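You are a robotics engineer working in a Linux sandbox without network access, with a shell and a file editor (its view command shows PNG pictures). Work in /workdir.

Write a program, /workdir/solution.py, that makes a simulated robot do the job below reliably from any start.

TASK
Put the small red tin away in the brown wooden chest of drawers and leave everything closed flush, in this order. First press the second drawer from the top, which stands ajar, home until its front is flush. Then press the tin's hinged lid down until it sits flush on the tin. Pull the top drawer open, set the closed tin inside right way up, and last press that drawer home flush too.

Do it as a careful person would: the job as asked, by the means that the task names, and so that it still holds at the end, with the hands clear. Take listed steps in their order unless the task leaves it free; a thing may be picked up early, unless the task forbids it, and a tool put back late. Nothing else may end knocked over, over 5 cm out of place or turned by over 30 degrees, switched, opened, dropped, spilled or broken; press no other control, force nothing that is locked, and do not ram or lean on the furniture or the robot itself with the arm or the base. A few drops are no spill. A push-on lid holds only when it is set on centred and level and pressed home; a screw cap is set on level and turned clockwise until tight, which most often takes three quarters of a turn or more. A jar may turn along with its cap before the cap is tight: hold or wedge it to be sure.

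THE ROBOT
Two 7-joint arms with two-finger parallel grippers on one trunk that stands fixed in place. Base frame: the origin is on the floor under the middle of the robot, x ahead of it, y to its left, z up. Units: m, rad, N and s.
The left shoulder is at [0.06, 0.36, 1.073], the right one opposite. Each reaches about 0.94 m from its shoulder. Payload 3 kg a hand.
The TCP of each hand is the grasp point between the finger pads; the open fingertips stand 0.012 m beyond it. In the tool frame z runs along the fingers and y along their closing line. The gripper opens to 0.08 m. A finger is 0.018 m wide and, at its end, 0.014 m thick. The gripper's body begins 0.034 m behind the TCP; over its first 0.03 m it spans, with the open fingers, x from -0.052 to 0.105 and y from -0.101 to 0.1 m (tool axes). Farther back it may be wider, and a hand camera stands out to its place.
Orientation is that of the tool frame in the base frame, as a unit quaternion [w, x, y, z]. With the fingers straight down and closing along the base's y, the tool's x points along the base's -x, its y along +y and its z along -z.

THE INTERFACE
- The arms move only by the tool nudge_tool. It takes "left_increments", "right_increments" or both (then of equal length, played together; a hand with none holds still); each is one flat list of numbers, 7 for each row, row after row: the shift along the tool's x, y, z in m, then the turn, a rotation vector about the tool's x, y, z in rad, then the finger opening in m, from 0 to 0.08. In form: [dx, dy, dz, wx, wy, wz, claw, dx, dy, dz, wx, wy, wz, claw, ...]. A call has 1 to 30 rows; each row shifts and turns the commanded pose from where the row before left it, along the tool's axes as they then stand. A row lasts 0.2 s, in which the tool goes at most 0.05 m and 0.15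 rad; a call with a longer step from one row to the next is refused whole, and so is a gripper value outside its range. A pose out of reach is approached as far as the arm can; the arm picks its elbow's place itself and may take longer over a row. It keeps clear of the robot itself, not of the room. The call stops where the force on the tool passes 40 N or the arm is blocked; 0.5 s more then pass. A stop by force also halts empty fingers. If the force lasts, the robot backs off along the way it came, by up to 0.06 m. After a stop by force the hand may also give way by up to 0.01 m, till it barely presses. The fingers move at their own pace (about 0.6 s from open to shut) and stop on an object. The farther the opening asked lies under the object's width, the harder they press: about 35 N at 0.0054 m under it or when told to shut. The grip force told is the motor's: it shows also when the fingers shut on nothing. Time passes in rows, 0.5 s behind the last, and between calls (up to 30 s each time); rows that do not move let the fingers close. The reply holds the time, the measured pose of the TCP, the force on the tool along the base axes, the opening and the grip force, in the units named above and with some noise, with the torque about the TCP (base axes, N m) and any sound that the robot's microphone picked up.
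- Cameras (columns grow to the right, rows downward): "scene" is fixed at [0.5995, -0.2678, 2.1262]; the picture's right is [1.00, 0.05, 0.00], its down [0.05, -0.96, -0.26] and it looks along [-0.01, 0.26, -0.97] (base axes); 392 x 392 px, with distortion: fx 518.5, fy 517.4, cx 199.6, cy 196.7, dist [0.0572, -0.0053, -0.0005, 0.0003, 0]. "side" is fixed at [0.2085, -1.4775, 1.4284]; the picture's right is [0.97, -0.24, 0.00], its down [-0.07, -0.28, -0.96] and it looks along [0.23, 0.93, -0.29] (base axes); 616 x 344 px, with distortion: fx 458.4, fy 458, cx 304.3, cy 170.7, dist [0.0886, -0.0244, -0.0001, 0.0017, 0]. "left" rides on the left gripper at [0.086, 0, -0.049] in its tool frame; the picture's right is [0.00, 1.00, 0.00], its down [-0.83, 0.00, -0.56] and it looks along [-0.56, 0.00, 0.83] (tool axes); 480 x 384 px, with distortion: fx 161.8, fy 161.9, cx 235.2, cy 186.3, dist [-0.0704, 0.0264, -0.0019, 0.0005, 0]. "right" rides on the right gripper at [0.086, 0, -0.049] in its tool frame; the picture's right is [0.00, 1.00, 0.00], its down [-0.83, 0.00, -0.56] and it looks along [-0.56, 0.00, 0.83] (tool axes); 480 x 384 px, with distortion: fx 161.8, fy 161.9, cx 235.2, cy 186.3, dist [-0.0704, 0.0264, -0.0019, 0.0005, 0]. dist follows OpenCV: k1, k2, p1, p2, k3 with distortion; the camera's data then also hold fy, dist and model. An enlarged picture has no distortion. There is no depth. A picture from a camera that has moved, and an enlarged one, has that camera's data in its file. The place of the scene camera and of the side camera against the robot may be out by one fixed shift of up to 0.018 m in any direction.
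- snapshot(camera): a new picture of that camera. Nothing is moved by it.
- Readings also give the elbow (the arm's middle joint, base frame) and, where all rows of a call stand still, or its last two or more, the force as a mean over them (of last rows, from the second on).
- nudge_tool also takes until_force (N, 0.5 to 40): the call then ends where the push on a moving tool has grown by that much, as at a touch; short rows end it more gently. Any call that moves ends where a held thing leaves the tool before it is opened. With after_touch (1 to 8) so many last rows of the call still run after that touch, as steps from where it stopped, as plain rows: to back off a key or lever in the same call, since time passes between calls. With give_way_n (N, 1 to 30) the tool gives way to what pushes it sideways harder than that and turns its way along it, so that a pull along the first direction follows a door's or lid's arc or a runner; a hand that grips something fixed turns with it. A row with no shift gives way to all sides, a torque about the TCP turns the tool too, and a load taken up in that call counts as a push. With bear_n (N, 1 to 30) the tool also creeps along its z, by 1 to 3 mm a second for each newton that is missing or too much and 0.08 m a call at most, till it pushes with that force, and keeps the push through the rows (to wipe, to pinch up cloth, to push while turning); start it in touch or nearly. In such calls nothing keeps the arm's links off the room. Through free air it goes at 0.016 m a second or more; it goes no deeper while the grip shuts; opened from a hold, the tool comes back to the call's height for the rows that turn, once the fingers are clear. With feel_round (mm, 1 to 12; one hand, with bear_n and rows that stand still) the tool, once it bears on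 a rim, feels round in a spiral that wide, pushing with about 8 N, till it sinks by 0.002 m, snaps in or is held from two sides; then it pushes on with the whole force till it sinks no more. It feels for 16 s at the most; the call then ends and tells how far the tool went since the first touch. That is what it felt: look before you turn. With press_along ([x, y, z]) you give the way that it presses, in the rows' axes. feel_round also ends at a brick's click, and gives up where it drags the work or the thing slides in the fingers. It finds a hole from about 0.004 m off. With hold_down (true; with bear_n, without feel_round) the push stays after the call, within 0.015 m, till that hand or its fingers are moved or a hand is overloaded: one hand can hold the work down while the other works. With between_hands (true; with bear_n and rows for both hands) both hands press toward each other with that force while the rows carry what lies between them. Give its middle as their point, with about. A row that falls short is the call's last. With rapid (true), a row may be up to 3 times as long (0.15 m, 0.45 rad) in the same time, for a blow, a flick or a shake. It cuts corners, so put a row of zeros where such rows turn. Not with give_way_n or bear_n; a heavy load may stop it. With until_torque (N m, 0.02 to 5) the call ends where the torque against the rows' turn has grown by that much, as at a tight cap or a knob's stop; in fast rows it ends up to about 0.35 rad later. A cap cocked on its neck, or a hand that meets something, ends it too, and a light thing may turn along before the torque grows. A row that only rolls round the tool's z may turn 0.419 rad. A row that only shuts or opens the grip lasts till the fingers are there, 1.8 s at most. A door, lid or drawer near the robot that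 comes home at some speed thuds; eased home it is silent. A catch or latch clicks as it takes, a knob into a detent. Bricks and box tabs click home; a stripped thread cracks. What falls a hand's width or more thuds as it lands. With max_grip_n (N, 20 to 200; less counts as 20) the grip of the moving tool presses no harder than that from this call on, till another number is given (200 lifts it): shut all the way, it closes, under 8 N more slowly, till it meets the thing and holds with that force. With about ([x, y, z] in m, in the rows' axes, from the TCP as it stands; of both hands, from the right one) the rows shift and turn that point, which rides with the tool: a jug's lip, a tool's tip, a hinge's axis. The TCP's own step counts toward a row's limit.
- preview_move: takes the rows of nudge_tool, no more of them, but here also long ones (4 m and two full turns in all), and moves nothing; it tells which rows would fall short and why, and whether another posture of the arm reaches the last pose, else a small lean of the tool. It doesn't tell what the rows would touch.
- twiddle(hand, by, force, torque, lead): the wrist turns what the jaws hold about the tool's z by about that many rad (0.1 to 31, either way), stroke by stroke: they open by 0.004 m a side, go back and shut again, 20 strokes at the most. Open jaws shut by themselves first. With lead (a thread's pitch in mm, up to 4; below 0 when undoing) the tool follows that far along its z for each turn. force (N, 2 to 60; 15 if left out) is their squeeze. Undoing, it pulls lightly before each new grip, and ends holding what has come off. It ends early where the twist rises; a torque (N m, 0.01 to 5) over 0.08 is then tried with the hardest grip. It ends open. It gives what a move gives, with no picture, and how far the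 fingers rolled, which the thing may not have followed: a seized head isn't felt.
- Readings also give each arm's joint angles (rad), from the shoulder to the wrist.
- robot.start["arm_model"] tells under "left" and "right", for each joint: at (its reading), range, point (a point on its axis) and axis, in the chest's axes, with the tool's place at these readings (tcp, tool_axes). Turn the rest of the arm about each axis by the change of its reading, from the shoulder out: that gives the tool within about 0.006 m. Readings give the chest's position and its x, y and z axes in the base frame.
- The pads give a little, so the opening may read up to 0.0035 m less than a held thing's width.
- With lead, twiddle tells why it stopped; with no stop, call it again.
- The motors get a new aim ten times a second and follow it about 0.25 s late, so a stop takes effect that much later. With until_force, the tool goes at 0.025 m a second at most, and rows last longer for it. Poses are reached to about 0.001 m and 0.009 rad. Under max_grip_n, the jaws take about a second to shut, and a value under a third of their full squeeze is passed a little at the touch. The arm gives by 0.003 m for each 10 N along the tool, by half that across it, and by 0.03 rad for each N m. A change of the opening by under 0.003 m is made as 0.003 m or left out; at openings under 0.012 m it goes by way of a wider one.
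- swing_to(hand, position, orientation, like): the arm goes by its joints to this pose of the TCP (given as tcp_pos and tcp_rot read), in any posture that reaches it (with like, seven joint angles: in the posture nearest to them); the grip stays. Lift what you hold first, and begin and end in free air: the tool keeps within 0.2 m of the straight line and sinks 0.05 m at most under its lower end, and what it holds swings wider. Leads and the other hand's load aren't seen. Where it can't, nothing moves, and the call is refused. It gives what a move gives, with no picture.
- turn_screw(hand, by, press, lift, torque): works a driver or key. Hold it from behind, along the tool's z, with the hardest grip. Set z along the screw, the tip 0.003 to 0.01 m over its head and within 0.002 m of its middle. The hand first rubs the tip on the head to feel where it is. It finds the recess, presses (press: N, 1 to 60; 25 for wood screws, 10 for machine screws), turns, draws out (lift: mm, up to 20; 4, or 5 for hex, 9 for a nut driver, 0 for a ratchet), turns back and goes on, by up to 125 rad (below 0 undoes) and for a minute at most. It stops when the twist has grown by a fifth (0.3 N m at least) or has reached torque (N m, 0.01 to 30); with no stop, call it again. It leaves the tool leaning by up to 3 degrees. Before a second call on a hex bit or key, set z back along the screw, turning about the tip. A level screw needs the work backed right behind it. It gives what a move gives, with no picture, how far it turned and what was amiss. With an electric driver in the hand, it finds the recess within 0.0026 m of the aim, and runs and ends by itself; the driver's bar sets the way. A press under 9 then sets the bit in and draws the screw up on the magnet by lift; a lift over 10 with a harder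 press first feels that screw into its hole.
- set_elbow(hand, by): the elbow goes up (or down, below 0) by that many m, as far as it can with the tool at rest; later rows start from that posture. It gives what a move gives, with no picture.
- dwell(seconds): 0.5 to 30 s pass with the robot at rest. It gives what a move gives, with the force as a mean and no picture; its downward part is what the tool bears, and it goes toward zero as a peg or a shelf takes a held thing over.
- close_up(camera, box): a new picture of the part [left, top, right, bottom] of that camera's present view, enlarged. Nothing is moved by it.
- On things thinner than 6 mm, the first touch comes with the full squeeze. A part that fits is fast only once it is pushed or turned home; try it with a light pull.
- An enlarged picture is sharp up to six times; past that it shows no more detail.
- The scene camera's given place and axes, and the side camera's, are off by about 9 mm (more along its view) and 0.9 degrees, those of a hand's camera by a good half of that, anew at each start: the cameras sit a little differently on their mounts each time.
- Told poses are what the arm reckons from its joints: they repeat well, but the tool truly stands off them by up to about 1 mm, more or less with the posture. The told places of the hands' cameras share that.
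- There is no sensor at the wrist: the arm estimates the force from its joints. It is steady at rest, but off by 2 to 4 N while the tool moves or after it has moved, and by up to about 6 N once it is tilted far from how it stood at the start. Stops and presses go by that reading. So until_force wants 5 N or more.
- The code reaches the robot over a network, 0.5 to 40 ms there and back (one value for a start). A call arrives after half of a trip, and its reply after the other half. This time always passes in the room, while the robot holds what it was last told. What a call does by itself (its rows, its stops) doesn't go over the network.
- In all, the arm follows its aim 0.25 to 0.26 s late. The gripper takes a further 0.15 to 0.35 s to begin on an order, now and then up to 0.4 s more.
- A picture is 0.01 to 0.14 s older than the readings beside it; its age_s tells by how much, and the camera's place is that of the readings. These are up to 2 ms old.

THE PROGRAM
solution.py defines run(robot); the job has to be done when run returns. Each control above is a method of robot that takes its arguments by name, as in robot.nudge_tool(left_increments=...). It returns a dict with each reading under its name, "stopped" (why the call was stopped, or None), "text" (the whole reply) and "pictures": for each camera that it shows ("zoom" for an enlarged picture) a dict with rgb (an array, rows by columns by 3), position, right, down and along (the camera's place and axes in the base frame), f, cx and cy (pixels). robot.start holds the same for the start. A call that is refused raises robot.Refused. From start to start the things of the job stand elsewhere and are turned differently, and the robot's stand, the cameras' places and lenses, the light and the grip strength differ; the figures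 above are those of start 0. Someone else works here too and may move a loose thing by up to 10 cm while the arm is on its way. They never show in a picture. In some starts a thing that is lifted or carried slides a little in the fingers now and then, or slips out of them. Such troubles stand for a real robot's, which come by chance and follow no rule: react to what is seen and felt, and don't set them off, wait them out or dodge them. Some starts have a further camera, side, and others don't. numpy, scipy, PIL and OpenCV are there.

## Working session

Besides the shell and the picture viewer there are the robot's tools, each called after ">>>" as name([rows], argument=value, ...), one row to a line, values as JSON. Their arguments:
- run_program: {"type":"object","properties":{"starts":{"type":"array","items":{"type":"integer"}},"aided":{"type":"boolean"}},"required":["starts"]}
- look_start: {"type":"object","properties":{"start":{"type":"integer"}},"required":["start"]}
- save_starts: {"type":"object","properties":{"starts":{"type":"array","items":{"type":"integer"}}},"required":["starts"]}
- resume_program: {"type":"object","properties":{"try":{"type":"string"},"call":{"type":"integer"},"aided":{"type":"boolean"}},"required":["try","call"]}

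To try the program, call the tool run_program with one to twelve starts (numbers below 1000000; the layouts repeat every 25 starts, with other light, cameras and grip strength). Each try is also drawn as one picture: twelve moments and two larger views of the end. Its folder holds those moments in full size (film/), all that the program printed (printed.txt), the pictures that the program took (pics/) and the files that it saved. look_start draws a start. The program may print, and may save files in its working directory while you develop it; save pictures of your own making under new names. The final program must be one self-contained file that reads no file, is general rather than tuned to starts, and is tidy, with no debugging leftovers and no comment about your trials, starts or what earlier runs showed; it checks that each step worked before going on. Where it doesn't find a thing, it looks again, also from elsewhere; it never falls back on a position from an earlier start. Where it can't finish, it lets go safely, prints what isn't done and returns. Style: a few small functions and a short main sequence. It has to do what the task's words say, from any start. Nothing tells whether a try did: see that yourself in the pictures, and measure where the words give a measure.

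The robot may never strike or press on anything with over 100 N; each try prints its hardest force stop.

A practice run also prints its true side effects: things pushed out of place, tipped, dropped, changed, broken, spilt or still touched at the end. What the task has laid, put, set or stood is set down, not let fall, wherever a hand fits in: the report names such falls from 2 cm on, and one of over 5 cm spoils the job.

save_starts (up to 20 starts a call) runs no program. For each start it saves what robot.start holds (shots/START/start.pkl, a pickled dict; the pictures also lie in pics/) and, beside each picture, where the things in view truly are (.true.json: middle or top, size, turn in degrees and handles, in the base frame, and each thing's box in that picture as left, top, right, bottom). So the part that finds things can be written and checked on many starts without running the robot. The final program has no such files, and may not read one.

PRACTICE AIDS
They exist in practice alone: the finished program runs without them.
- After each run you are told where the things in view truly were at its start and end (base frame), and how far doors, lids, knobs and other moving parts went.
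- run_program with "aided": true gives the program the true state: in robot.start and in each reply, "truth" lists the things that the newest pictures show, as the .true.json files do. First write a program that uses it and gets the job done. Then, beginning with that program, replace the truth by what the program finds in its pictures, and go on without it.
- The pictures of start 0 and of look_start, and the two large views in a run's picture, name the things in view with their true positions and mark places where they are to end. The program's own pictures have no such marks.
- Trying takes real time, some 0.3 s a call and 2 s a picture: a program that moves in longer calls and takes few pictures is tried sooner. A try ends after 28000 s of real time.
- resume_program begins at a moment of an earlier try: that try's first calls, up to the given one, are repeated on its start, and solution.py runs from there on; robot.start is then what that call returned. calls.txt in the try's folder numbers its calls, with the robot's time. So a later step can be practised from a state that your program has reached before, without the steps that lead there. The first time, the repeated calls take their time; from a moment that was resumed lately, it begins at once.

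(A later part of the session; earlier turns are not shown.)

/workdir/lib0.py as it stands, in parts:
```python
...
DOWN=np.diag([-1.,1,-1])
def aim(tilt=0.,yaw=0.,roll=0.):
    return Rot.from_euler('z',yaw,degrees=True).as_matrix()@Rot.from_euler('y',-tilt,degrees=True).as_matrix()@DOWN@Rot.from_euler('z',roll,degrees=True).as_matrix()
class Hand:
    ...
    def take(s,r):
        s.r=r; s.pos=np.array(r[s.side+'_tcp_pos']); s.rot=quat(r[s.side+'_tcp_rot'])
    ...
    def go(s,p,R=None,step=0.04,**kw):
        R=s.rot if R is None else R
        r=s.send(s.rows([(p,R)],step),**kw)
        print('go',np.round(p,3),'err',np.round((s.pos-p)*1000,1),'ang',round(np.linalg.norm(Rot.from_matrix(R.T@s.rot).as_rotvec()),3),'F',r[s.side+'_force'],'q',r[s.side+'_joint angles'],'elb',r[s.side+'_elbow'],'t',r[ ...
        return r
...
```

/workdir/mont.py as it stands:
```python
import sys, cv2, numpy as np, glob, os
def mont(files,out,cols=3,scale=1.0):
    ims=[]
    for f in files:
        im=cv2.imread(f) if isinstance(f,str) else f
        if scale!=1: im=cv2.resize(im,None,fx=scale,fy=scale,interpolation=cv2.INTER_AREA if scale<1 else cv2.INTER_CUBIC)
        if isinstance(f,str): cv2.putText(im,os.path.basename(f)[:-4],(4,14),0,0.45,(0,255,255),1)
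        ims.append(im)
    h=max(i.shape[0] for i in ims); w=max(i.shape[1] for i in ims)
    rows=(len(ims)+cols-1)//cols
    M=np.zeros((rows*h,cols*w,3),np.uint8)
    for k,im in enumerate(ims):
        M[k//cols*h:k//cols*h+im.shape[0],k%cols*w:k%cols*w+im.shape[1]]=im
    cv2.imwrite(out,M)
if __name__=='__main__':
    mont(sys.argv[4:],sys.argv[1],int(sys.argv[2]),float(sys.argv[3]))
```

View /workdir/v/m.png

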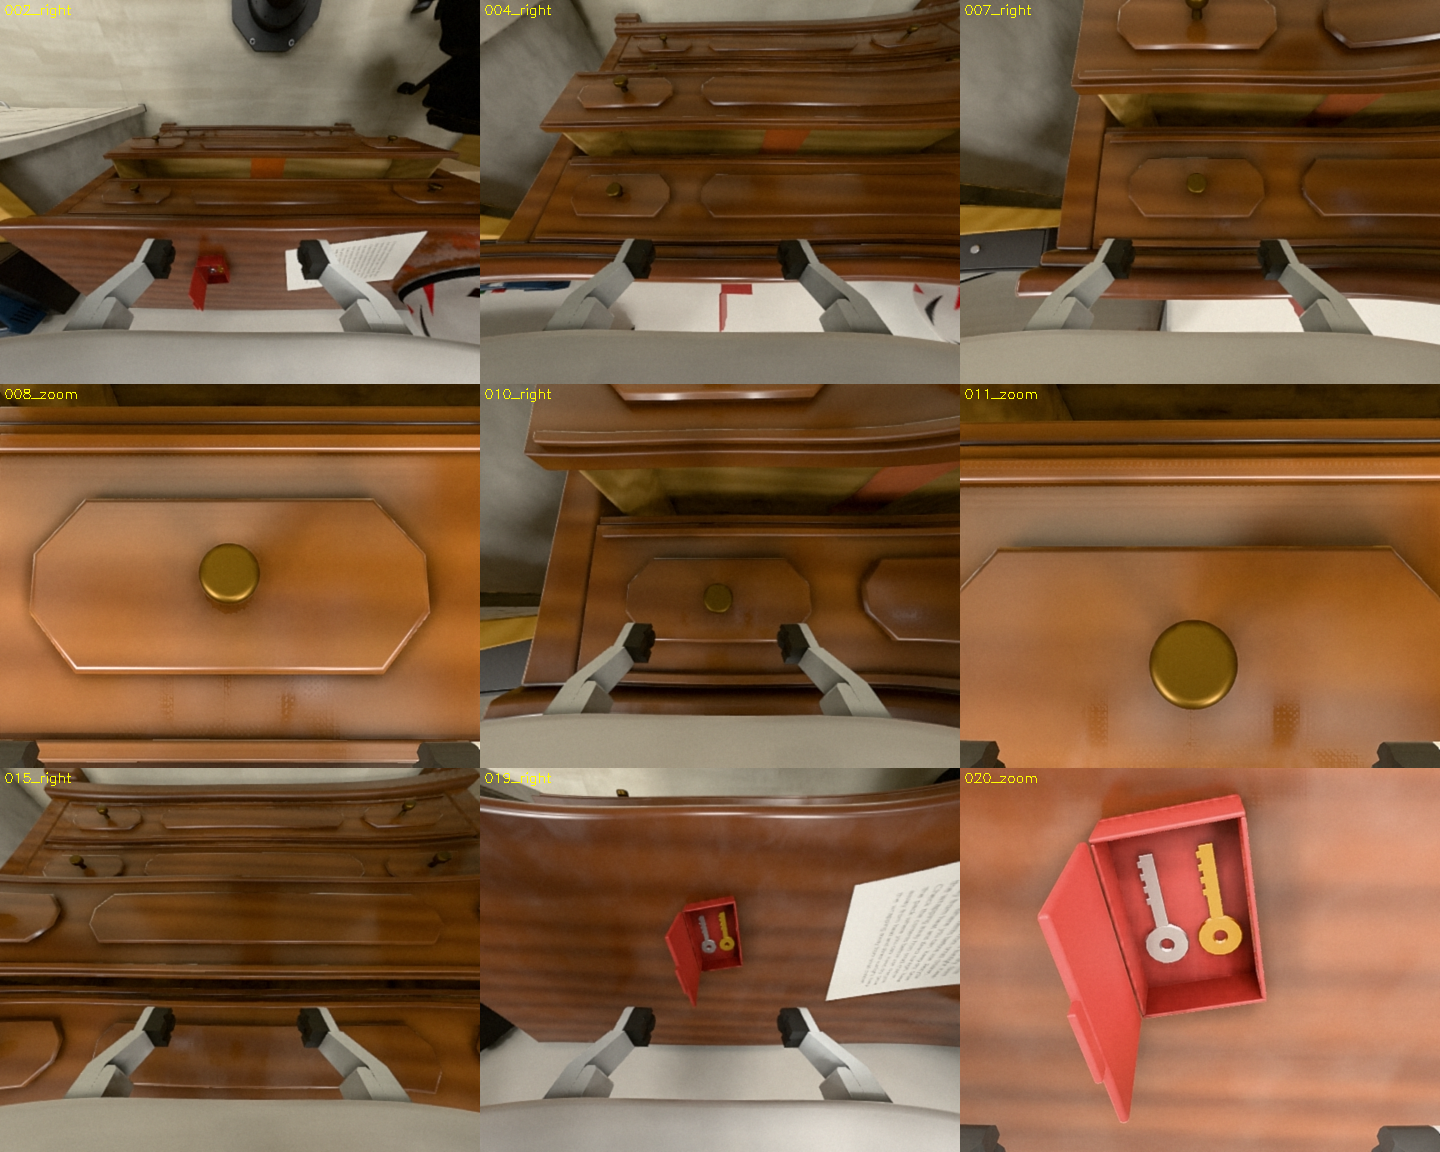

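```bash
cd /workdir; cat > kin.py <<'E'
import numpy as np, pickle
from scipy.spatial.transform import Rotation as Rot
from lib0 import aim
S=pickle.load(open('/workdir/shots/0/start.pkl','rb'))
def rod(a,t):
    K=np.array([[0,-a[2],a[1]],[a[2],0,-a[0]],[-a[1],a[0],0]]); return np.eye(3)+np.sin(t)*K+(1-np.cos(t))*K@K
class Kin:
    def __init__(s,side):
        m=S['arm_model'][side]; s.at=np.array(m['at']); s.rng=np.array(m['range']); o=np.array([0,0,1.073])
        s.pt=np.array(m['point'])+o; s.ax=np.array(m['axis']); s.ax/=np.linalg.norm(s.ax,axis=1)[:,None]
        s.tcp=np.array(m['tcp'])+o; s.R=np.array(m['tool_axes']).T
    def fk(s,q):
        R=np.eye(3); t=np.zeros(3); P=[];A=[]
        for i in range(7):
            P.append(R@s.pt[i]+t); A.append(R@s.ax[i])
            Ri=rod(s.ax[i],q[i]-s.at[i]); t=t+R@(s.pt[i]-Ri@s.pt[i]); R=R@Ri
        return R@s.tcp+t,R@s.R,np.array(P),np.array(A)
    def ik(s,p,R,q,n=60,null=0.3):
        q=np.array(q,float); mid=s.rng.mean(1); half=(s.rng[:,1]-s.rng[:,0])/2
        for it in range(n):
            x,Rr,P,A=s.fk(q); e=np.r_[p-x,0.3*Rot.from_matrix(R@Rr.T).as_rotvec()]
            J=np.vstack([np.cross(A,x-P).T,0.3*A.T]); Ji=J.T@np.linalg.inv(J@J.T+1e-4*np.eye(6))
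            u=(q-mid)/half; g=-u**7
            dq=Ji@e+(null if it<n-8 else 0)*(np.eye(7)-np.linalg.pinv(J)@J)@g
            dq*=min(1,0.3/max(1e-9,abs(dq).max())); q=np.clip(q+dq,s.rng[:,0],s.rng[:,1])
        return q,np.linalg.norm(e),min((q-s.rng[:,0]).min(),(s.rng[:,1]-q).min())
E
cat > /tmp/k.py <<'E'
import sys; sys.path.insert(0,'/workdir')
from kin import *
np.set_printoptions(precision=2,suppress=True,linewidth=150)
K=Kin('right')
def rx(d): return Rot.from_euler('x',d,degrees=True).as_matrix()
def track(way,q):
    p,R,_,_=K.fk(q)
    out=[]
    for p1,R1 in way:
        p1=np.array(p1); w=Rot.from_matrix(R.T@R1).as_rotvec(); worst=(0,9)
        for f in np.linspace(0,1,9)[1:]:
            q,e,m=K.ik(p+(p1-p)*f,R@Rot.from_rotvec(w*f).as_matrix(),q,20); worst=(max(worst[0],e),min(worst[1],m))
        p,R=p1,R1; out.append((q,worst,K.fk(q)[2][3]))
    return out
print('second drawer')
for y in (0.1,-0.1,-0.3):
  for tilt,yaw in ((55,0),(60,-20),(60,20),(50,0)):
    R=aim(tilt,yaw)
    o=track([((0.45,y,1.0),aim(20)),((0.46,y,0.69),R),((0.74,y,0.69),R)],K.at)
    print(y,tilt,yaw,[(q,np.round(w,3),e) for q,w,e in o[1:]])
E
python3 /tmp/k.py | sed 's/array//g'
```

```text
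second drawer
0.1 55 0 [(([ 2.04,  1.53, -0.89,  2.01,  0.52, -0.05,  1.31]), ([0.  , 0.06]), ([-0.02, -0.05,  1.03])), (([ 1.17,  1.66, -0.95,  1.1 ,  0.  ,  0.09,  1.41]), ([0.  , 0.07]), ([ 0.24, -0.1 ,  1.  ]))]
0.1 60 -20 [(([ 2.09,  1.6 , -1.  ,  1.86,  0.32,  0.44,  1.73]), ([0.  , 0.09]), ([-0.04, -0.05,  1.02])), (([ 1.1 ,  1.68, -0.9 ,  0.82, -0.27,  0.61,  1.81]), ([0.  , 0.04]), ([ 0.26, -0.11,  0.99]))]
0.1 60 20 [(([-0.15,  1.47,  0.96,  2.09, -2.86,  1.33,  2.08]), ([0.06, 0.  ]), ([ 0.39, -0.34,  1.06])), (([ 0.11,  1.56,  0.8 ,  1.03, -2.69,  0.53,  1.95]), ([0.01, 0.  ]), ([ 0.37, -0.27,  1.02]))]
0.1 50 0 [(([ 1.95,  1.42, -0.84,  2.02,  0.47, -0.07,  1.25]), ([0.  , 0.15]), ([-0.  , -0.04,  1.07])), (([ 1.11,  1.59, -0.83,  1.09,  0.04,  0.12,  1.24]), ([0.  , 0.14]), ([ 0.25, -0.1 ,  1.01]))]
-0.1 55 0 [(([-0.66,  1.46,  0.92,  2.48, -2.86,  1.54,  2.08]), ([0.03, 0.  ]), ([ 0.35, -0.51,  1.06])), (([-0.42,  1.47,  0.93,  1.61, -2.71,  0.89,  1.95]), ([0.02, 0.  ]), ([ 0.38, -0.43,  1.06]))]
-0.1 60 -20 [(([-0.61,  1.73,  0.98,  2.41, -2.86,  1.99,  2.08]), ([0.06, 0.  ]), ([ 0.35, -0.48,  0.98])), (([-0.33,  1.54,  1.  ,  1.59, -2.65,  1.31,  2.08]), ([0.04, 0.  ]), ([ 0.38, -0.4 ,  1.04]))]
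-0.1 60 20 [(([-0.62,  1.24,  0.81,  2.49, -2.86,  1.2 ,  2.08]), ([0.1, 0. ]), ([ 0.35, -0.5 ,  1.12])), (([-0.53,  1.58,  0.99,  1.53, -2.86,  0.55,  1.85]), ([0.1, 0. ]), ([ 0.37, -0.46,  1.02]))]
-0.1 50 0 [(([-0.71,  1.48,  0.95,  2.47, -2.86,  1.48,  2.08]), ([0.02, 0.  ]), ([ 0.35, -0.52,  1.05])), (([-0.4 ,  1.45,  0.93,  1.58, -2.58,  0.84,  1.87]), ([0.  , 0.01]), ([ 0.38, -0.43,  1.06]))]
-0.3 55 0 [(([-1.49, -1.72,  2.46,  2.75,  0.26, -0.58,  1.64]), ([0.27, 0.  ]), ([ 0.09, -0.05,  0.96])), (([-2.39, -1.46,  2.35,  1.81, -0.08, -0.58,  1.02]), ([0.24, 0.  ]), ([ 0.33, -0.19,  1.05]))]
-0.3 60 -20 [(([-1.41, -1.63,  2.49,  2.63,  0.46, -0.58,  1.66]), ([0.12, 0.  ]), ([ 0.06, -0.04,  0.99])), (([-2.15, -1.59,  2.28,  1.81,  0.39, -0.48,  1.09]), ([0.05, 0.  ]), ([ 0.28, -0.13,  1.01]))]
-0.3 60 20 [(([-1.47,  1.73,  0.64,  2.68, -0.38, -0.58, -1.75]), ([0.29, 0.  ]), ([ 0.14, -0.66,  0.96])), (([-0.71,  1.56,  0.83,  1.81, -0.22, -0.58, -1.05]), ([0.14, 0.  ]), ([ 0.34, -0.52,  1.02]))]
-0.3 50 0 [(([-1.7 , -1.5 ,  2.44,  2.77,  0.15, -0.58,  1.38]), ([0.26, 0.  ]), ([ 0.15, -0.05,  1.03])), (([-2.46, -1.37,  2.41,  1.8 , -0.22, -0.58,  1.01]), ([0.24, 0.  ]), ([ 0.35, -0.2 ,  1.08]))]
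```

```bash
cd /workdir; cat > aik.py <<'E'
import numpy as np
from scipy.spatial.transform import Rotation as Rot
from lib0 import aim
LO=np.array([-2.862,-1.728,-2.862,0.105,-2.862,-0.576,-3.648]); HI=np.array([2.862,1.728,2.862,3.037,2.862,3.124,2.077])
SH=np.array([0.06,-0.36,1.073])
def Rz(a): return Rot.from_rotvec(np.outer(a,[0,0,1])).as_matrix()
def Ry(a): return Rot.from_rotvec(np.outer(a,[0,1,0])).as_matrix()
# zero posture: arm straight up; R = Rz1 Ry2 Rz3 Ry4 Rz5 Ry(6f) Rz(-q7) DOWN
def fk(q):
    q=np.atleast_2d(q); R3=Rz(q[:,0])@Ry(q[:,1])@Rz(q[:,2]); E=SH+R3@[0.0825,0,0.316]
    R4=R3@Ry(q[:,3]); W=E+R4@[-0.0825,0,0.384]; R6=R4@Rz(q[:,4])@Ry(q[:,5]-np.pi)
    return W+R6@[0.088,0,-0.207],R6@Rz(-q[:,6])@np.diag([-1.,1,-1]),E,W
Q7=np.linspace(LO[6],HI[6],116)
def ik(p,R):
    """all solutions: array [branch(4), q7, 7], nan if none"""
    R6=(R@np.diag([-1.,1,-1]))@Rz(Q7); W=p-R6@[0.088,0,-0.207]; v=W-SH; d=np.linalg.norm(v,axis=1)
    a,b=np.hypot(.0825,.316),np.hypot(.0825,.384)
    with np.errstate(invalid='ignore'):
        q4=np.pi-np.arccos((a*a+b*b-d*d)/(2*a*b))+np.arctan2(.0825,.316)+np.arctan2(.0825,.384)
    ok=np.isfinite(q4); q4=np.where(ok,q4,1)
    u=np.einsum('nji,j->ni',Ry(q4),[0.0825,0,0.316])+[-0.0825,0,0.384]   # in frame 4
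    w=np.einsum('nji,nj->ni',R6,v)   # frame 6 : u = Rz5 Ry6 w
    out=np.full((4,len(Q7),7),np.nan)
    for k,s in enumerate((1,-1)):
        x2=u[:,0]**2-w[:,1]**2; g=ok&(x2>0); x=s*np.sqrt(np.abs(x2))
        t6=np.arctan2(x,u[:,2])-np.arctan2(w[:,0],w[:,2]); q5=np.arctan2(0,u[:,0])-np.arctan2(w[:,1],x)
        q5=(q5+np.pi)%(2*np.pi)-np.pi; q6=(t6+np.pi+1.5)%(2*np.pi)-1.5
        R3=R6@Ry(-t6)@Rz(-q5)@Ry(-q4)
        for j,s2 in enumerate((1,-1)):
            q2=s2*np.arccos(np.clip(R3[:,2,2],-1,1)); q1=np.arctan2(s2*R3[:,1,2],s2*R3[:,0,2]); q3=np.arctan2(s2*R3[:,2,1],-s2*R3[:,2,0])
            out[2*k+j]=np.where(g[:,None],np.c_[q1,q2,q3,q4,q5,q6,Q7],np.nan)
    return out
def margin(Q):
    m=np.minimum(Q-LO,HI-Q).min(-1); return np.where(np.isfinite(m),m,-9)
def best(p,R):
    Q=ik(np.array(p),R).reshape(-1,7); m=margin(Q); i=m.argmax(); return m[i],Q[i]
def path(ps,R,jump=0.45):
    """widest continuous path"""
    Qs=[ik(np.array(p),R).reshape(-1,7) for p in ps]; Qs=[Q[margin(Q)>-0.3] for Q in Qs]
    if min(len(Q) for Q in Qs)==0: return -9,None
    val=margin(Qs[0]); back=[]
    for A,B in zip(Qs,Qs[1:]):
        D=np.abs(A[:,None]-B[None]).max(-1); V=np.where(D<jump,val[:,None]-0.02*D,-9); back.append(V.argmax(0)); val=np.minimum(V.max(0),margin(B))
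    i=val.argmax(); v=val[i]; seq=[Qs[-1][i]]
    for bk,Q in zip(back[::-1],Qs[-2::-1]): i=bk[i]; seq.append(Q[i])
    return v,np.array(seq[::-1])
def rx(d): return Rot.from_euler('x',d,degrees=True).as_matrix()
if __name__=='__main__':
    np.set_printoptions(precision=3,suppress=True,linewidth=150)
    print(fk([-2.119, -0.651, 1.957, 2.48, 2.367, 0.675, -2.079]))
    m,q=best([0.56,-0.49,0.86],aim(45)); print(m,q,fk(q))
E
python3 aik.py
cat > /tmp/k.py <<'E'
import sys; sys.path.insert(0,'/workdir')
from aik import *
np.set_printoptions(precision=2,suppress=True,linewidth=170)
phis=[-90,-60,-45,-30,-15,0,15,30,45,60,90]
print('knob pull; phi',phis)
for xk,yk in ((0.563,-0.59),(0.563,-0.19),(0.563,-0.4),(0.613,-0.44),(0.613,-0.59),(0.713,-0.54)):
    for a in (35,45,60):
        ps=[(x,yk,0.83) for x in np.linspace(xk,xk-0.29,11)]
        print(xk,yk,a,np.array([path(ps,rx(f)@aim(a))[0] for f in phis]))
E
python3 /tmp/k.py
```

```text
(array([[ 0.559, -0.492,  0.859]]), array([[[-0.707,  0.009,  0.707],
        [ 0.007,  1.   , -0.005],
        [-0.707,  0.002, -0.707]]]), array([[ 0.238, -0.215,  1.306]]), array([[ 0.443, -0.414,  1.036]]))
0.5011066049174957 [ 1.046  0.68  -1.203  2.483  2.361  0.697 -2.055] (array([[ 0.56, -0.49,  0.86]]), array([[[-0.707,  0.   ,  0.707],
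        [ 0.   ,  1.   ,  0.   ],
        [-0.707,  0.   , -0.707]]]), array([[ 0.238, -0.207,  1.3  ]]), array([[ 0.443, -0.412,  1.035]]))
knob pull; phi [-90, -60, -45, -30, -15, 0, 15, 30, 45, 60, 90]
0.563 -0.59 35 [ 0.09  0.09 -0.23  0.05  0.2   0.33  0.21  0.25  0.4   0.54  0.76]
0.563 -0.59 45 [ 0.11  0.06 -0.25  0.01  0.21  0.33  0.25  0.22  0.35  0.46  0.67]
0.563 -0.59 60 [ 0.12 -0.01 -0.19 -0.06  0.09  0.19  0.23  0.2   0.28  0.36  0.51]
0.563 -0.19 35 [ 0.54  0.3   0.18  0.12  0.32  0.18  0.05 -0.12 -0.04  0.06  0.03]
0.563 -0.19 45 [ 0.46  0.25  0.14  0.17  0.29  0.18  0.06 -0.17 -0.1   0.01  0.01]
0.563 -0.19 60 [ 0.35  0.16  0.1   0.2   0.31  0.17 -0.04 -0.22 -0.15 -0.    0.02]
0.563 -0.4 35 [ 0.11  0.23  0.11 -0.02 -0.13 -0.11  0.01  0.13  0.24  0.06  0.3 ]
0.563 -0.4 45 [ 0.05  0.19  0.08 -0.04 -0.15 -0.12 -0.01  0.11  0.22  0.12  0.21]
0.563 -0.4 60 [-0.02  0.18  0.11 -0.01 -0.23 -0.21 -0.09 -0.    0.1   0.1   0.09]
0.613 -0.44 35 [ 0.11  0.23  0.12  0.03 -0.01  0.06  0.17  0.29  0.12  0.16  0.4 ]
0.613 -0.44 45 [ 0.06  0.19  0.08 -0.04 -0.19  0.01  0.13  0.24  0.28  0.11  0.31]
0.613 -0.44 60 [ 0.02  0.16  0.07 -0.12 -0.24 -0.08  0.03  0.13  0.23  0.12  0.17]
0.613 -0.59 35 [ 0.09  0.13 -0.16  0.1   0.25  0.38  0.23  0.31  0.43  0.57  0.79]
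0.613 -0.59 45 [ 0.09  0.08 -0.24  0.01  0.24  0.36  0.33  0.28  0.37  0.48  0.68]
0.613 -0.59 60 [ 0.2  -0.04 -0.25 -0.09  0.12  0.24  0.3   0.24  0.3   0.37  0.51]
0.713 -0.54 35 [0.28 0.21 0.24 0.23 0.33 0.44 0.49 0.38 0.45 0.56 0.68]
0.713 -0.54 45 [ 0.21  0.17 -0.04 -0.06  0.21  0.37  0.49  0.37  0.39  0.47  0.64]
0.713 -0.54 60 [ 0.15  0.05 -0.16 -0.19  0.03  0.24  0.38  0.48  0.37  0.38  0.48]
```

```bash
cd /workdir; cat > /tmp/k.py <<'E'
import sys; sys.path.insert(0,'/workdir')
from aik import *
np.set_printoptions(precision=2,suppress=True,linewidth=170)
phis=[-120,-90,-60,-30,0,30,60,90,120,180]
print('phi',phis)
for name,z,x0,x1 in (('second',0.66,0.45,0.76),('top',0.83,0.29,0.76)):
  for y in (0.1,0,-0.1,-0.2,-0.4,-0.55):
    for a in (60,75):
        ps=[(x,y,z) for x in np.linspace(x0,x1,13)]
        print(name,y,a,np.array([path(ps,rx(f)@aim(a))[0] for f in phis]))
E
python3 /tmp/k.py
```

```text
phi [-120, -90, -60, -30, 0, 30, 60, 90, 120, 180]
second 0.1 60 [-9.   -9.   -9.   -9.    0.02  0.1   0.12  0.07 -9.   -9.  ]
second 0.1 75 [-9.   -9.   -9.   -9.   -0.24  0.12  0.12  0.07 -9.   -9.  ]
second 0 60 [-9.   -9.    0.16  0.15  0.    0.21  0.11  0.18  0.11 -9.  ]
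second 0 75 [0.08 0.17 0.26 0.06 0.25 0.36 0.31 0.26 0.23 0.09]
second -0.1 60 [ 0.08  0.24  0.33  0.12  0.42 -0.08  0.2   0.3   0.2   0.01]
second -0.1 75 [0.28 0.35 0.28 0.   0.43 0.33 0.28 0.25 0.26 0.24]
second -0.2 60 [ 0.23  0.37  0.3   0.1   0.13 -0.09  0.34  0.39  0.27  0.11]
second -0.2 75 [0.36 0.42 0.18 0.25 0.34 0.22 0.21 0.24 0.24 0.28]
second -0.4 60 [ 0.32  0.33  0.08  0.15 -0.18  0.35  0.55  0.44  0.31  0.12]
second -0.4 75 [0.32 0.21 0.1  0.22 0.09 0.32 0.41 0.41 0.37 0.24]
second -0.55 60 [ 0.26  0.16  0.07 -0.13  0.21  0.56  0.48  0.34  0.19  0.09]
second -0.55 75 [0.23 0.24 0.21 0.14 0.3  0.47 0.46 0.41 0.35 0.26]
top 0.1 60 [-9.   -9.    0.38  0.44  0.4   0.52  0.02  0.25  0.36  0.27]
top 0.1 75 [0.43 0.47 0.42 0.24 0.04 0.6  0.54 0.5  0.5  0.46]
top 0 60 [ 0.46  0.56  0.52  0.42  0.27  0.2  -0.18  0.2   0.34  0.45]
top 0 75 [0.63 0.66 0.37 0.16 0.27 0.4  0.38 0.4  0.46 0.55]
top -0.1 60 [ 0.56  0.53  0.36  0.2   0.35 -0.02 -0.08  0.11  0.25  0.49]
top -0.1 75 [0.45 0.41 0.27 0.12 0.19 0.18 0.16 0.19 0.25 0.4 ]
top -0.2 60 [ 0.43  0.31  0.12  0.23  0.11 -0.24 -0.03 -0.    0.12  0.4 ]
top -0.2 75 [ 0.23  0.17  0.05  0.06  0.14 -0.03 -0.    0.02  0.09  0.23]
top -0.4 60 [ 0.13 -0.04  0.15 -0.01 -0.21 -0.03  0.1   0.06  0.21  0.31]
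top -0.4 75 [ 0.01 -0.07  0.06 -0.04 -0.12 -0.09 -0.03 -0.02  0.05  0.1 ]
top -0.55 60 [ 0.15  0.04  0.03 -0.17  0.08  0.17  0.23  0.39  0.49  0.43]
top -0.55 75 [0.12 0.06 0.05 0.02 0.05 0.09 0.17 0.25 0.29 0.28]
```

```bash
cd /workdir; python3 - <<'E'
import cv2
a=cv2.imread('shots/1/pics/000_side.png'); b=cv2.imread('shots/3/pics/000_side.png'); c=cv2.imread('shots/5/pics/000_side.png')
from mont import mont
mont([a[0:110,190:320],b[0:110,210:340],c[0:110,200:330]],'v/m.png',3,3.5)
E
```

```text
(no output)
```

View /workdir/v/m.png

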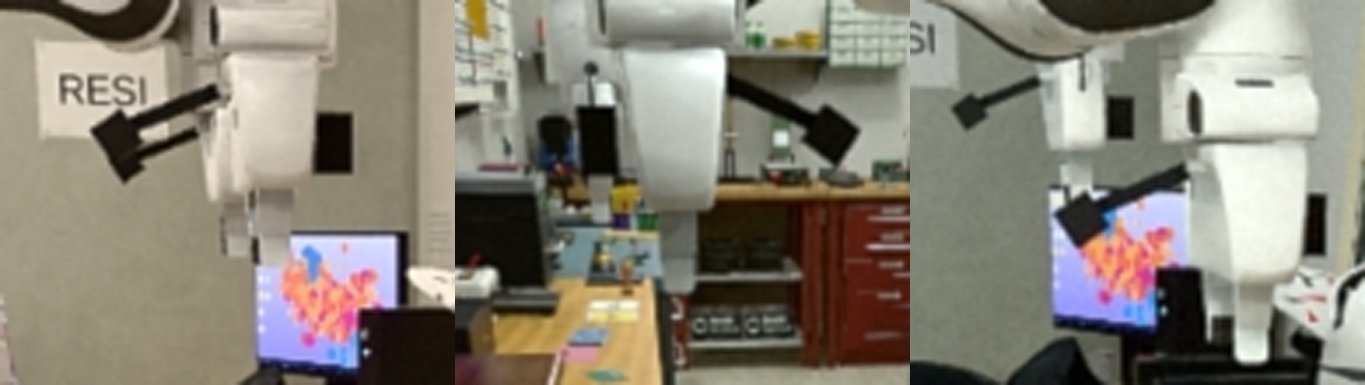

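```bash
cd /workdir; cat >> lib0.py <<'E'
def rx(d): return Rot.from_euler('x',d,degrees=True).as_matrix()
def toq(R):
    q=Rot.from_matrix(R).as_quat(); return [float(q[3]),float(q[0]),float(q[1]),float(q[2])]
def preview(h,way):
    rows=h.rows(way,4,7)
    r=h.robot.preview_move(**{h.side+'_increments':[float(v) for row in rows for v in row]}); return r
def truth(r): return {t['name']:t for t in r['truth']}
def extra(r): return [l for l in r['text'].split('\n') if not l.startswith(('left','right_','chest','t:','right joints'))]
E
cat > body.py <<'E'
def run(robot):
    T=truth(robot.start)
    h=Hand(robot,'right'); q0=robot.start['right_joint angles']
    k2=np.array(T['chest second drawer']['handles'][1]); k1=np.array(T['chest top drawer']['handles'][1])
    R=rx(75)@aim(55)
    P=np.array([k2[0]-0.06,k2[1]+0.14,0.66])
    h.claw=0.0
    r=preview(h,[((0.42,P[1],1.1),aim(0)),(P+(0,0,0.3),R),(P,R),(P+(0.2,0,0),R)]); print({k:v for k,v in r.items() if k not in('truth','pictures')})
    h.go((0.42,P[1],1.1),aim(0)); h.go(P+(0,0,0.3),R); robot.snapshot(camera='right'); h.go(P,R)
    robot.snapshot(camera='right'); robot.snapshot(camera='side'); robot.snapshot(camera='left')
    h.go(P+(0.05,0,0))
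    for i in range(14):
        r=h.go(h.pos+(0.01,0,0),step=0.005,until_force=30); print(extra(r))
        if r['stopped']: break
    r=robot.snapshot(camera='right'); print(truth(r))
    h.go(h.pos-(0.06,0,0))
    h.go(h.pos+(0,0,0.19))
    r=h.go(h.pos+(0.1,0,0),step=0.005,until_force=6); print(extra(r))
    h.go(h.pos-(0.1,0,0))
    h.go(h.pos+(0,0,0.3))
    r=robot.swing_to(hand='right',position=[0.5,-0.25,1.2],orientation=toq(aim(0)),like=q0); h.take(r); print(r['text'])
    t=np.array(T['key tin']['centre']); piv=np.array(T['key tin lid']['pivot']); n=t-piv; n[2]=0; n/=np.linalg.norm(n)
    yaw=(np.degrees(np.arctan2(n[1],n[0]))+45)%90-45
    up=np.array([0,0,1.])
    h.go(piv-0.04*n+0.12*up,aim(10,yaw)); h.go(piv-0.04*n+0.057*up)
    for a in (100,80,60,45,30,15,5):
        b=np.radians(a); tip=piv+0.042*(np.cos(b)*n+np.sin(b)*up)+0.003*(np.cos(b)*up-np.sin(b)*n)
        r=h.go(tip-0.014*n+0.012*up,step=0.005); print(extra(r))
        U=truth(robot.snapshot(camera='right')); print(a,U['key tin lid']['now'],U['key tin']['centre'],U['key tin']['yaw'],U['key tin']['tilt'])
    for i in range(8):
        r=h.go(h.pos-0.002*up,step=0.002,until_force=30); print(extra(r))
        U=truth(robot.snapshot(camera='right')); print(U['key tin lid']['now'],U['key tin']['centre'],U['key tin']['yaw'],U['key tin']['tilt'])
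        if r['stopped']: break
    h.claw=0.08
    h.go(h.pos+0.08*up); robot.snapshot(camera='right'); robot.close_up(camera='right',box=[160,120,320,248]);  robot.snapshot(camera='side')
E
cat lib0.py body.py > solution.py
```

```text
(no output)
```

>>> run_program(starts=[0], aided=true)

```text
start 0: the program ran to its end; ended at 57 s after 66 calls; force stops 0; side effects: none; picture: runs/004_start0/film.png
truly, at the start (base frame, m): chest second drawer middle [0.705, -0.06, 0.604], slid to 0.08 (shut 0.0, open 0.308); key tin lid middle [0.757, -0.285, 1.037], turned to 90.0 degrees (shut 0.0, open 100.0); chest top drawer middle [0.785, -0.06, 0.804], slid to 0.0 (shut 0.0, open 0.308); key tin middle [0.751, -0.254, 0.993], turned -170.0 degrees; motocross helmet middle [0.821, 0.446, 1.103], turned -128.0 degrees; letter middle [0.76, 0.08, 0.981], turned 12.0 degrees; door key middle [0.749, -0.241, 0.984], turned -170.0 degrees; door key middle [0.754, -0.267, 0.984], turned -170.0 degrees
truly, at the end (base frame, m): chest second drawer middle [0.729, -0.06, 0.604], slid to 0.0566 (shut 0.0, open 0.308); key tin lid middle [0.75, -0.248, 1.008], turned to -0.0 degrees (shut 0.0, open 100.0); chest top drawer middle [0.785, -0.06, 0.804], slid to 0.0 (shut 0.0, open 0.308); key tin middle [0.75, -0.249, 0.993], turned -171.0 degrees; door key middle [0.753, -0.262, 0.984], turned -171.0 degrees; motocross helmet middle [0.821, 0.446, 1.103], turned -128.0 degrees; letter middle [0.76, 0.08, 0.981], turned 12.0 degrees
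truly, parts that move: chest second drawer slides from 0 (shut) to 308 (open) mm: 80 at the start, 55.4 to 80 on the way, 56.6 at the end; key tin lid turns from 0 (shut) to 100 (open) degrees: 90 at the start, -0 to 90 on the way, -0 at the end; chest top drawer slides from 0 (shut) to 308 (open) mm: 0 at the start, 0 to 0 on the way, 0 at the end
0.753 -0.263  1.042] err [-0.7 -0.1  0.1] ang 0.0 F [0.2, -1.2, 1.8] q [0.178, 0.394, -0.045, 1.651, 0.03, 0.925, -0.044] elb [0.255, -0.3289, 1.3329] t 46.9 None []
[]
30 31.9 [0.75, -0.249, 0.993] -172.0 0
go [ 0.752 -0.259  1.032] err [-0.4  0.2  0.2] ang 0.0 F [-0.3, -1.1, 0.7] q [0.183, 0.403, -0.044, 1.663, 0.028, 0.904, -0.035] elb [0.257, -0.327, 1.331] t 48.0 None []
[]
15 14.6 [0.75, -0.248, 0.993] -172.0 0
go [ 0.751 -0.257  1.025] err [ 0.5 -0.3  0.3] ang 0.0 F [0.5, -1.1, 2.2] q [0.183, 0.414, -0.044, 1.669, 0.028, 0.888, -0.033] elb [0.2601, -0.326, 1.3292] t 48.9 None []
[]
5 3.3 [0.75, -0.249, 0.993] -171.0 0
go [ 0.752 -0.257  1.023] err [0.  0.1 1.8] ang 0.002 F [0.1, -1.1, 4.2] q [0.183, 0.414, -0.042, 1.669, 0.03, 0.888, -0.033] elb [0.26, -0.3271, 1.329] t 49.8 None []
[]
3.0 [0.75, -0.249, 0.993] -171.0 0
go [ 0.752 -0.257  1.023] err [0.  0.  1.7] ang 0.0 F [-0.2, -1.0, 7.0] q [0.183, 0.414, -0.042, 1.67, 0.03, 0.885, -0.035] elb [0.26, -0.3271, 1.329] t 50.8 None []
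[]
2.7 [0.75, -0.249, 0.993] -171.0 0
go [ 0.752 -0.257  1.022] err [0.1 0.  1.9] ang 0.002 F [-1.1, -1.3, 9.9] q [0.183, 0.414, -0.042, 1.67, 0.03, 0.883, -0.035] elb [0.26, -0.3271, 1.329] t 51.7 None []
[]
2.4 [0.75, -0.249, 0.993] -171.0 0
go [ 0.752 -0.257  1.022] err [0.1 0.1 1.9] ang 0.002 F [-1.8, -1.4, 12.8] q [0.183, 0.414, -0.042, 1.672, 0.03, 0.881, -0.035] elb [0.26, -0.3271, 1.329] t 52.6 None []
[]
2.2 [0.751, -0.249, 0.993] -171.0 0
go [ 0.752 -0.257  1.022] err [-0.1  0.   1. ] ang 0.0 F [-1.6, -1.8, 15.6] q [0.183, 0.414, -0.042, 1.674, 0.028, 0.878, -0.033] elb [0.2601, -0.3259, 1.3289] t 53.5 None []
['heard: click']
-0.0 [0.751, -0.249, 0.993] -171.0 0
go [ 0.752 -0.257  1.021] err [0.1 0.  2. ] ang 0.003 F [-2.2, -1.9, 18.4] q [0.183, 0.414, -0.042, 1.674, 0.028, 0.876, -0.033] elb [0.2601, -0.3259, 1.3289] t 54.4 None []
[]
-0.0 [0.751, -0.249, 0.993] -171.0 0
go [ 0.752 -0.257  1.021] err [0.  0.  1.9] ang 0.002 F [0.5, -1.5, 21.2] q [0.183, 0.412, -0.042, 1.677, 0.028, 0.871, -0.033] elb [0.2589, -0.326, 1.3292] t 55.4 None []
[]
-0.0 [0.751, -0.249, 0.993] -171.0 0
go [ 0.752 -0.257  1.021] err [0.  0.1 2. ] ang 0.002 F [-0.1, -1.8, 24.1] q [0.183, 0.412, -0.042, 1.679, 0.028, 0.869, -0.033] elb [0.2589, -0.326, 1.3292] t 56.3 None []
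[]
-0.0 [0.751, -0.249, 0.993] -171.0 0
go [ 0.752 -0.257  1.103] err [ -0.3   0.  -15. ] ang 0.014 F [0.5, -0.2, 0.5] q [0.182, 0.367, -0.042, 1.573, 0.023, 1.035, -0.03] elb [0.248, -0.329, 1.339] t 57.4 None []
```

```bash
cd /workdir; grep -v -e "^left" -e "^\[\]" -e "^chest" runs/004_start0/printed.txt | cut -c1-330 | head -48;  P=runs/004_start0/pics; ls $P | grep png | tr '\n' ' '
```

```text
{'stopped': None, 'text': 'every row is in reach', 'every row is in reach': ''}
go [ 0.42 -0.35  1.1 ] err [-0.1  0.4 -0.5] ang 0.008 F [0.4, -0.1, 0.1] q [0.159, -0.614, -0.117, 2.576, -0.068, 1.18, 0.084] elb [-0.0519, -0.3881, 1.378] t 2.2 None []
go [ 0.473 -0.35   0.96 ] err [ 0.5 -0.6  0.4] ang 0.009 F [1.2, 0.5, -0.5] q [1.089, -1.71, -1.766, 3.026, 0.396, -0.468, -0.822] elb [-0.0122, -0.6732, 1.013] t 5.5 None []
go [ 0.473 -0.35   0.66 ] err [-0.  -0.8 77.2] ang 0.004 F [0.5, 0.4, -0.9] q [1.485, -1.723, -2.616, 2.389, -1.517, -0.572, 0.487] elb [0.0749, -0.6641, 0.954] t 7.6 None []
go [ 0.523 -0.35   0.66 ] err [-47.1  -1.5  73.7] ang 0.0 F [0.8, 0.4, -1.6] q [1.491, -1.731, -2.615, 2.372, -1.524, -0.571, 0.499] elb [0.0767, -0.663, 0.9519] t 8.4 None []
go [ 0.486 -0.352  0.734] err [-0.5 -0.3  1.1] ang 0.008 F [0.5, 1.0, 0.3] q [1.511, -1.728, -2.592, 2.365, -1.487, -0.567, 0.496] elb [0.085, -0.6632, 0.9541] t 9.5 None []
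go [ 0.495 -0.352  0.735] err [-0.3 -0.7 -0.9] ang 0.008 F [0.5, 1.0, -0.8] q [1.541, -1.728, -2.574, 2.332, -1.497, -0.567, 0.536] elb [0.096, -0.662, 0.9551] t 11.3 None []
go [ 0.505 -0.352  0.734] err [0.  1.  0.7] ang 0.003 F [0.3, 1.1, -1.0] q [1.569, -1.728, -2.555, 2.314, -1.477, -0.571, 0.541] elb [0.1051, -0.661, 0.9561] t 12.6 None []
go [ 0.515 -0.352  0.735] err [ 0.2 -0.8 -0.5] ang 0.012 F [1.5, -0.2, -0.2] q [1.592, -1.724, -2.536, 2.3, -1.443, -0.567, 0.536] elb [0.114, -0.661, 0.958] t 13.8 None []
go [ 0.525 -0.352  0.734] err [ 0.  -0.6  1.5] ang 0.003 F [0.0, -1.2, -1.4] q [1.618, -1.723, -2.519, 2.279, -1.433, -0.569, 0.553] elb [0.122, -0.6601, 0.9587] t 15.1 None []
go [ 0.535 -0.353  0.736] err [-6.9  0.1  0.7] ang 0.0 F [0.4, 1.1, -0.8] q [1.62, -1.724, -2.512, 2.278, -1.426, -0.565, 0.552] elb [0.124, -0.6589, 0.9591] t 16.7 None []
['right hand out of reach, approached as far as the arm can: row 2 (row 2: joint 2, 6 at its end (1 is at the shoulder); short by 0.004 m and 0.017 rad)']
go [ 0.538 -0.353  0.736] err [ 0.  -0.7  0. ] ang 0.0 F [0.3, 1.8, -0.5] q [1.651, -1.723, -2.496, 2.248, -1.422, -0.572, 0.578] elb [0.134, -0.6578, 0.96] t 17.8 None []
go [ 0.548 -0.354  0.736] err [0.1 0.4 0.3] ang 0.003 F [0.1, 0.0, -0.5] q [1.676, -1.724, -2.48, 2.222, -1.414, -0.571, 0.593] elb [0.1419, -0.655, 0.96] t 18.9 None []
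go [ 0.558 -0.353  0.737] err [-3.2 -0.9  1.6] ang 0.003 F [-10.3, -0.3, 3.8] q [1.695, -1.717, -2.47, 2.204, -1.415, -0.571, 0.621] elb [0.1478, -0.6552, 0.963] t 20.0 None []
go [ 0.565 -0.354  0.738] err [2.  0.  0.4] ang 0.003 F [-5.4, -0.3, 4.1] q [1.724, -1.721, -2.452, 2.171, -1.412, -0.574, 0.646] elb [0.1582, -0.6511, 0.9629] t 21.1 None []
go [ 0.577 -0.354  0.739] err [-1.3 -0.1  0.7] ang 0.009 F [-11.2, 0.9, 8.7] q [1.749, -1.712, -2.44, 2.161, -1.374, -0.578, 0.634] elb [0.1661, -0.6501, 0.9661] t 22.2 None []
go [ 0.586 -0.354  0.739] err [-1. -1.  1.] ang 0.006 F [-14.0, -0.6, 12.1] q [1.772, -1.705, -2.428, 2.143, -1.351, -0.578, 0.641] elb [0.1743, -0.6479, 0.9689] t 23.4 None []
go [ 0.595 -0.355  0.74 ] err [-0.4 -0.4  0.2] ang 0.003 F [-16.2, 0.6, 12.9] q [1.796, -1.702, -2.417, 2.115, -1.351, -0.578, 0.668] elb [0.182, -0.6451, 0.9711] t 24.4 None []
go [ 0.605 -0.356  0.74 ] err [-0.5  0.3  0.4] ang 0.003 F [-15.5, -0.4, 14.2] q [1.822, -1.7, -2.407, 2.084, -1.356, -0.576, 0.696] elb [0.189, -0.642, 0.971] t 25.6 None []
{'chest second drawer': {'name': 'chest second drawer', 'centre': [0.73, -0.06, 0.604], 'handles': [[0.558, 0.37, 0.63], [0.558, -0.49, 0.63]], 'moves': 'slides', 'axis': [-1.0, 0.0, 0.0], 'now': 0.0554, 'shut_open': [0.0, 0.308]}, 'key tin lid': {'name': 'key tin lid', 'centre': [0.757, -0.285, 1.037], 'handles': [[0.757, -0.28
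go [ 0.544 -0.355  0.741] err [ 4.2  1.8 -4.3] ang 0.018 F [2.0, -0.7, -0.5] q [1.677, -1.723, -2.48, 2.225, -1.408, -0.574, 0.59] elb [0.1419, -0.656, 0.961] t 26.7 None []
go [ 0.548 -0.353  0.927] err [ 0.   0.6 -0. ] ang 0.003 F [0.1, 1.4, -1.7] q [1.494, -1.375, -2.079, 2.726, -0.724, -0.522, 0.257] elb [0.108, -0.682, 1.0952] t 28.2 None []
go [ 0.648 -0.353  0.927] err [-33.9   0.6   0.3] ang 0.005 F [0.3, 0.6, -1.0] q [1.632, -1.433, -2.018, 2.534, -0.66, -0.468, 0.269] elb [0.154, -0.673, 1.0811] t 31.7 stopped in row 15 (right hand): the force on the tool changed by as much as was asked; the commanded pose now lies on the row's line, as far along as the tool go
["stopped in row 15 (right hand): the force on the tool changed by as much as was asked; the commanded pose now lies on the row's line, as far along as the tool got"]
go [ 0.514 -0.352  0.927] err [ 0.3 -0.9 -0.1] ang 0.006 F [1.7, 0.1, -0.7] q [1.405, -1.368, -2.112, 2.826, -0.74, -0.529, 0.204] elb [0.0768, -0.685, 1.095] t 32.9 None []
go [ 0.515 -0.353  1.227] err [-0.4  0.1  0. ] ang 0.008 F [0.9, 1.1, -1.3] q [0.963, -1.126, -1.063, 2.812, -0.384, -0.11, 0.799] elb [-0.034, -0.621, 1.2451] t 35.0 None []
t: 37.7
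right_tcp_pos: [0.5001, -0.2499, 1.2]
right_tcp_rot: [0.001, 0.0, 1.0, -0.001]
right_force: [-1.0, -0.4, 0.5]
right_ft_torque: [0.1, -0.32, 0.07]
right_opening: 0.0
right_grip_force: 27.1
right_joint angles: [0.222, -0.339, 0.021, 2.1, 0.005, 1.381, 0.241]
right_elbow: [0.0329, -0.3639, 1.398]
go [ 0.763 -0.323  1.126] err [ 0.6 -0.  -1.3] ang 0.004 F [0.2, 0.1, 0.4] q [0.106, 0.367, -0.073, 1.478, 0.054, 1.127, -0.141] elb [0.2502, -0.3461, 1.3381] t 40.0 None []
go [ 0.763 -0.323  1.063] err [-0.9  0.5  1.1] ang 0.002 F [0.1, -1.0, 0.4] q [0.106, 0.391, -0.068, 1.6, 0.058, 0.983, -0.147] elb [0.2559, -0.3449, 1.334] t 40.9 None []
go [ 0.76  -0.308  1.059] err [ 0.4 -0.2 -0.2] ang 0.002 F [0.6, -1.5, 0.7] q [0.124, 0.393, -0.063, 1.611, 0.051, 0.969, -0.12] elb [0.256, -0.341, 1.3328] t 42.2 None []
100 90.0 [0.751, -0.254, 0.993] -170.0 0
go [ 0.758 -0.294  1.06 ] err [ 0.  -0.5  0.2] ang 0.0 F [-0.5, -1.1, 1.3] q [0.141, 0.386, -0.058, 1.616, 0.044, 0.969, -0.096] elb [0.254, -0.337, 1.335] t 43.3 None []
80 81.6 [0.75, -0.252, 0.993] -171.0 0
go [ 0.755 -0.28   1.056] err [-0.5  0.7 -0.4] ang 0.002 F [-0.3, -1.5, 2.0] q [0.159, 0.386, -0.052, 1.628, 0.037, 0.956, -0.07] elb [0.2542, -0.3332, 1.3348] t 44.6 None []
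60 63.8 [0.75, -0.25, 0.993] -171.0 0
go [ 0.754 -0.271  1.05 ] err [ 0.7 -0.3 -0.3] ang 0.002 F [0.0, -1.7, 0.5] q [0.168, 0.393, -0.049, 1.635, 0.033, 0.944, -0.056] elb [0.2549, -0.331, 1.3331] t 45.7 None []
45 48.6 [0.75, -0.249, 0.993] -171.0 0
go [ 0.753 -0.263  1.042] err [-0.7 -0.1  0.1] ang 0.0 F [0.2, -1.2, 1.8] q [0.178, 0.394, -0.045, 1.651, 0.03, 0.925, -0.044] elb [0.255, -0.3289, 1.3329] t 46.9 None []
30 31.9 [0.75, -0.249, 0.993] -172.0 0
000_left.png 000_right.png 000_scene.png 000_side.png 005_right.png 007_right.png 008_side.png 009_left.png 028_right.png 041_right.png 043_right.png 045_right.png 048_right.png 050_right.png 052_right.png 054_right.png 056_right.png 059_right.png 061_right.png 063_right.png 065_right.png 067_right.png 069_right.png 072_right.png 074_right.png 075_zoom.png 076_side.png 
```

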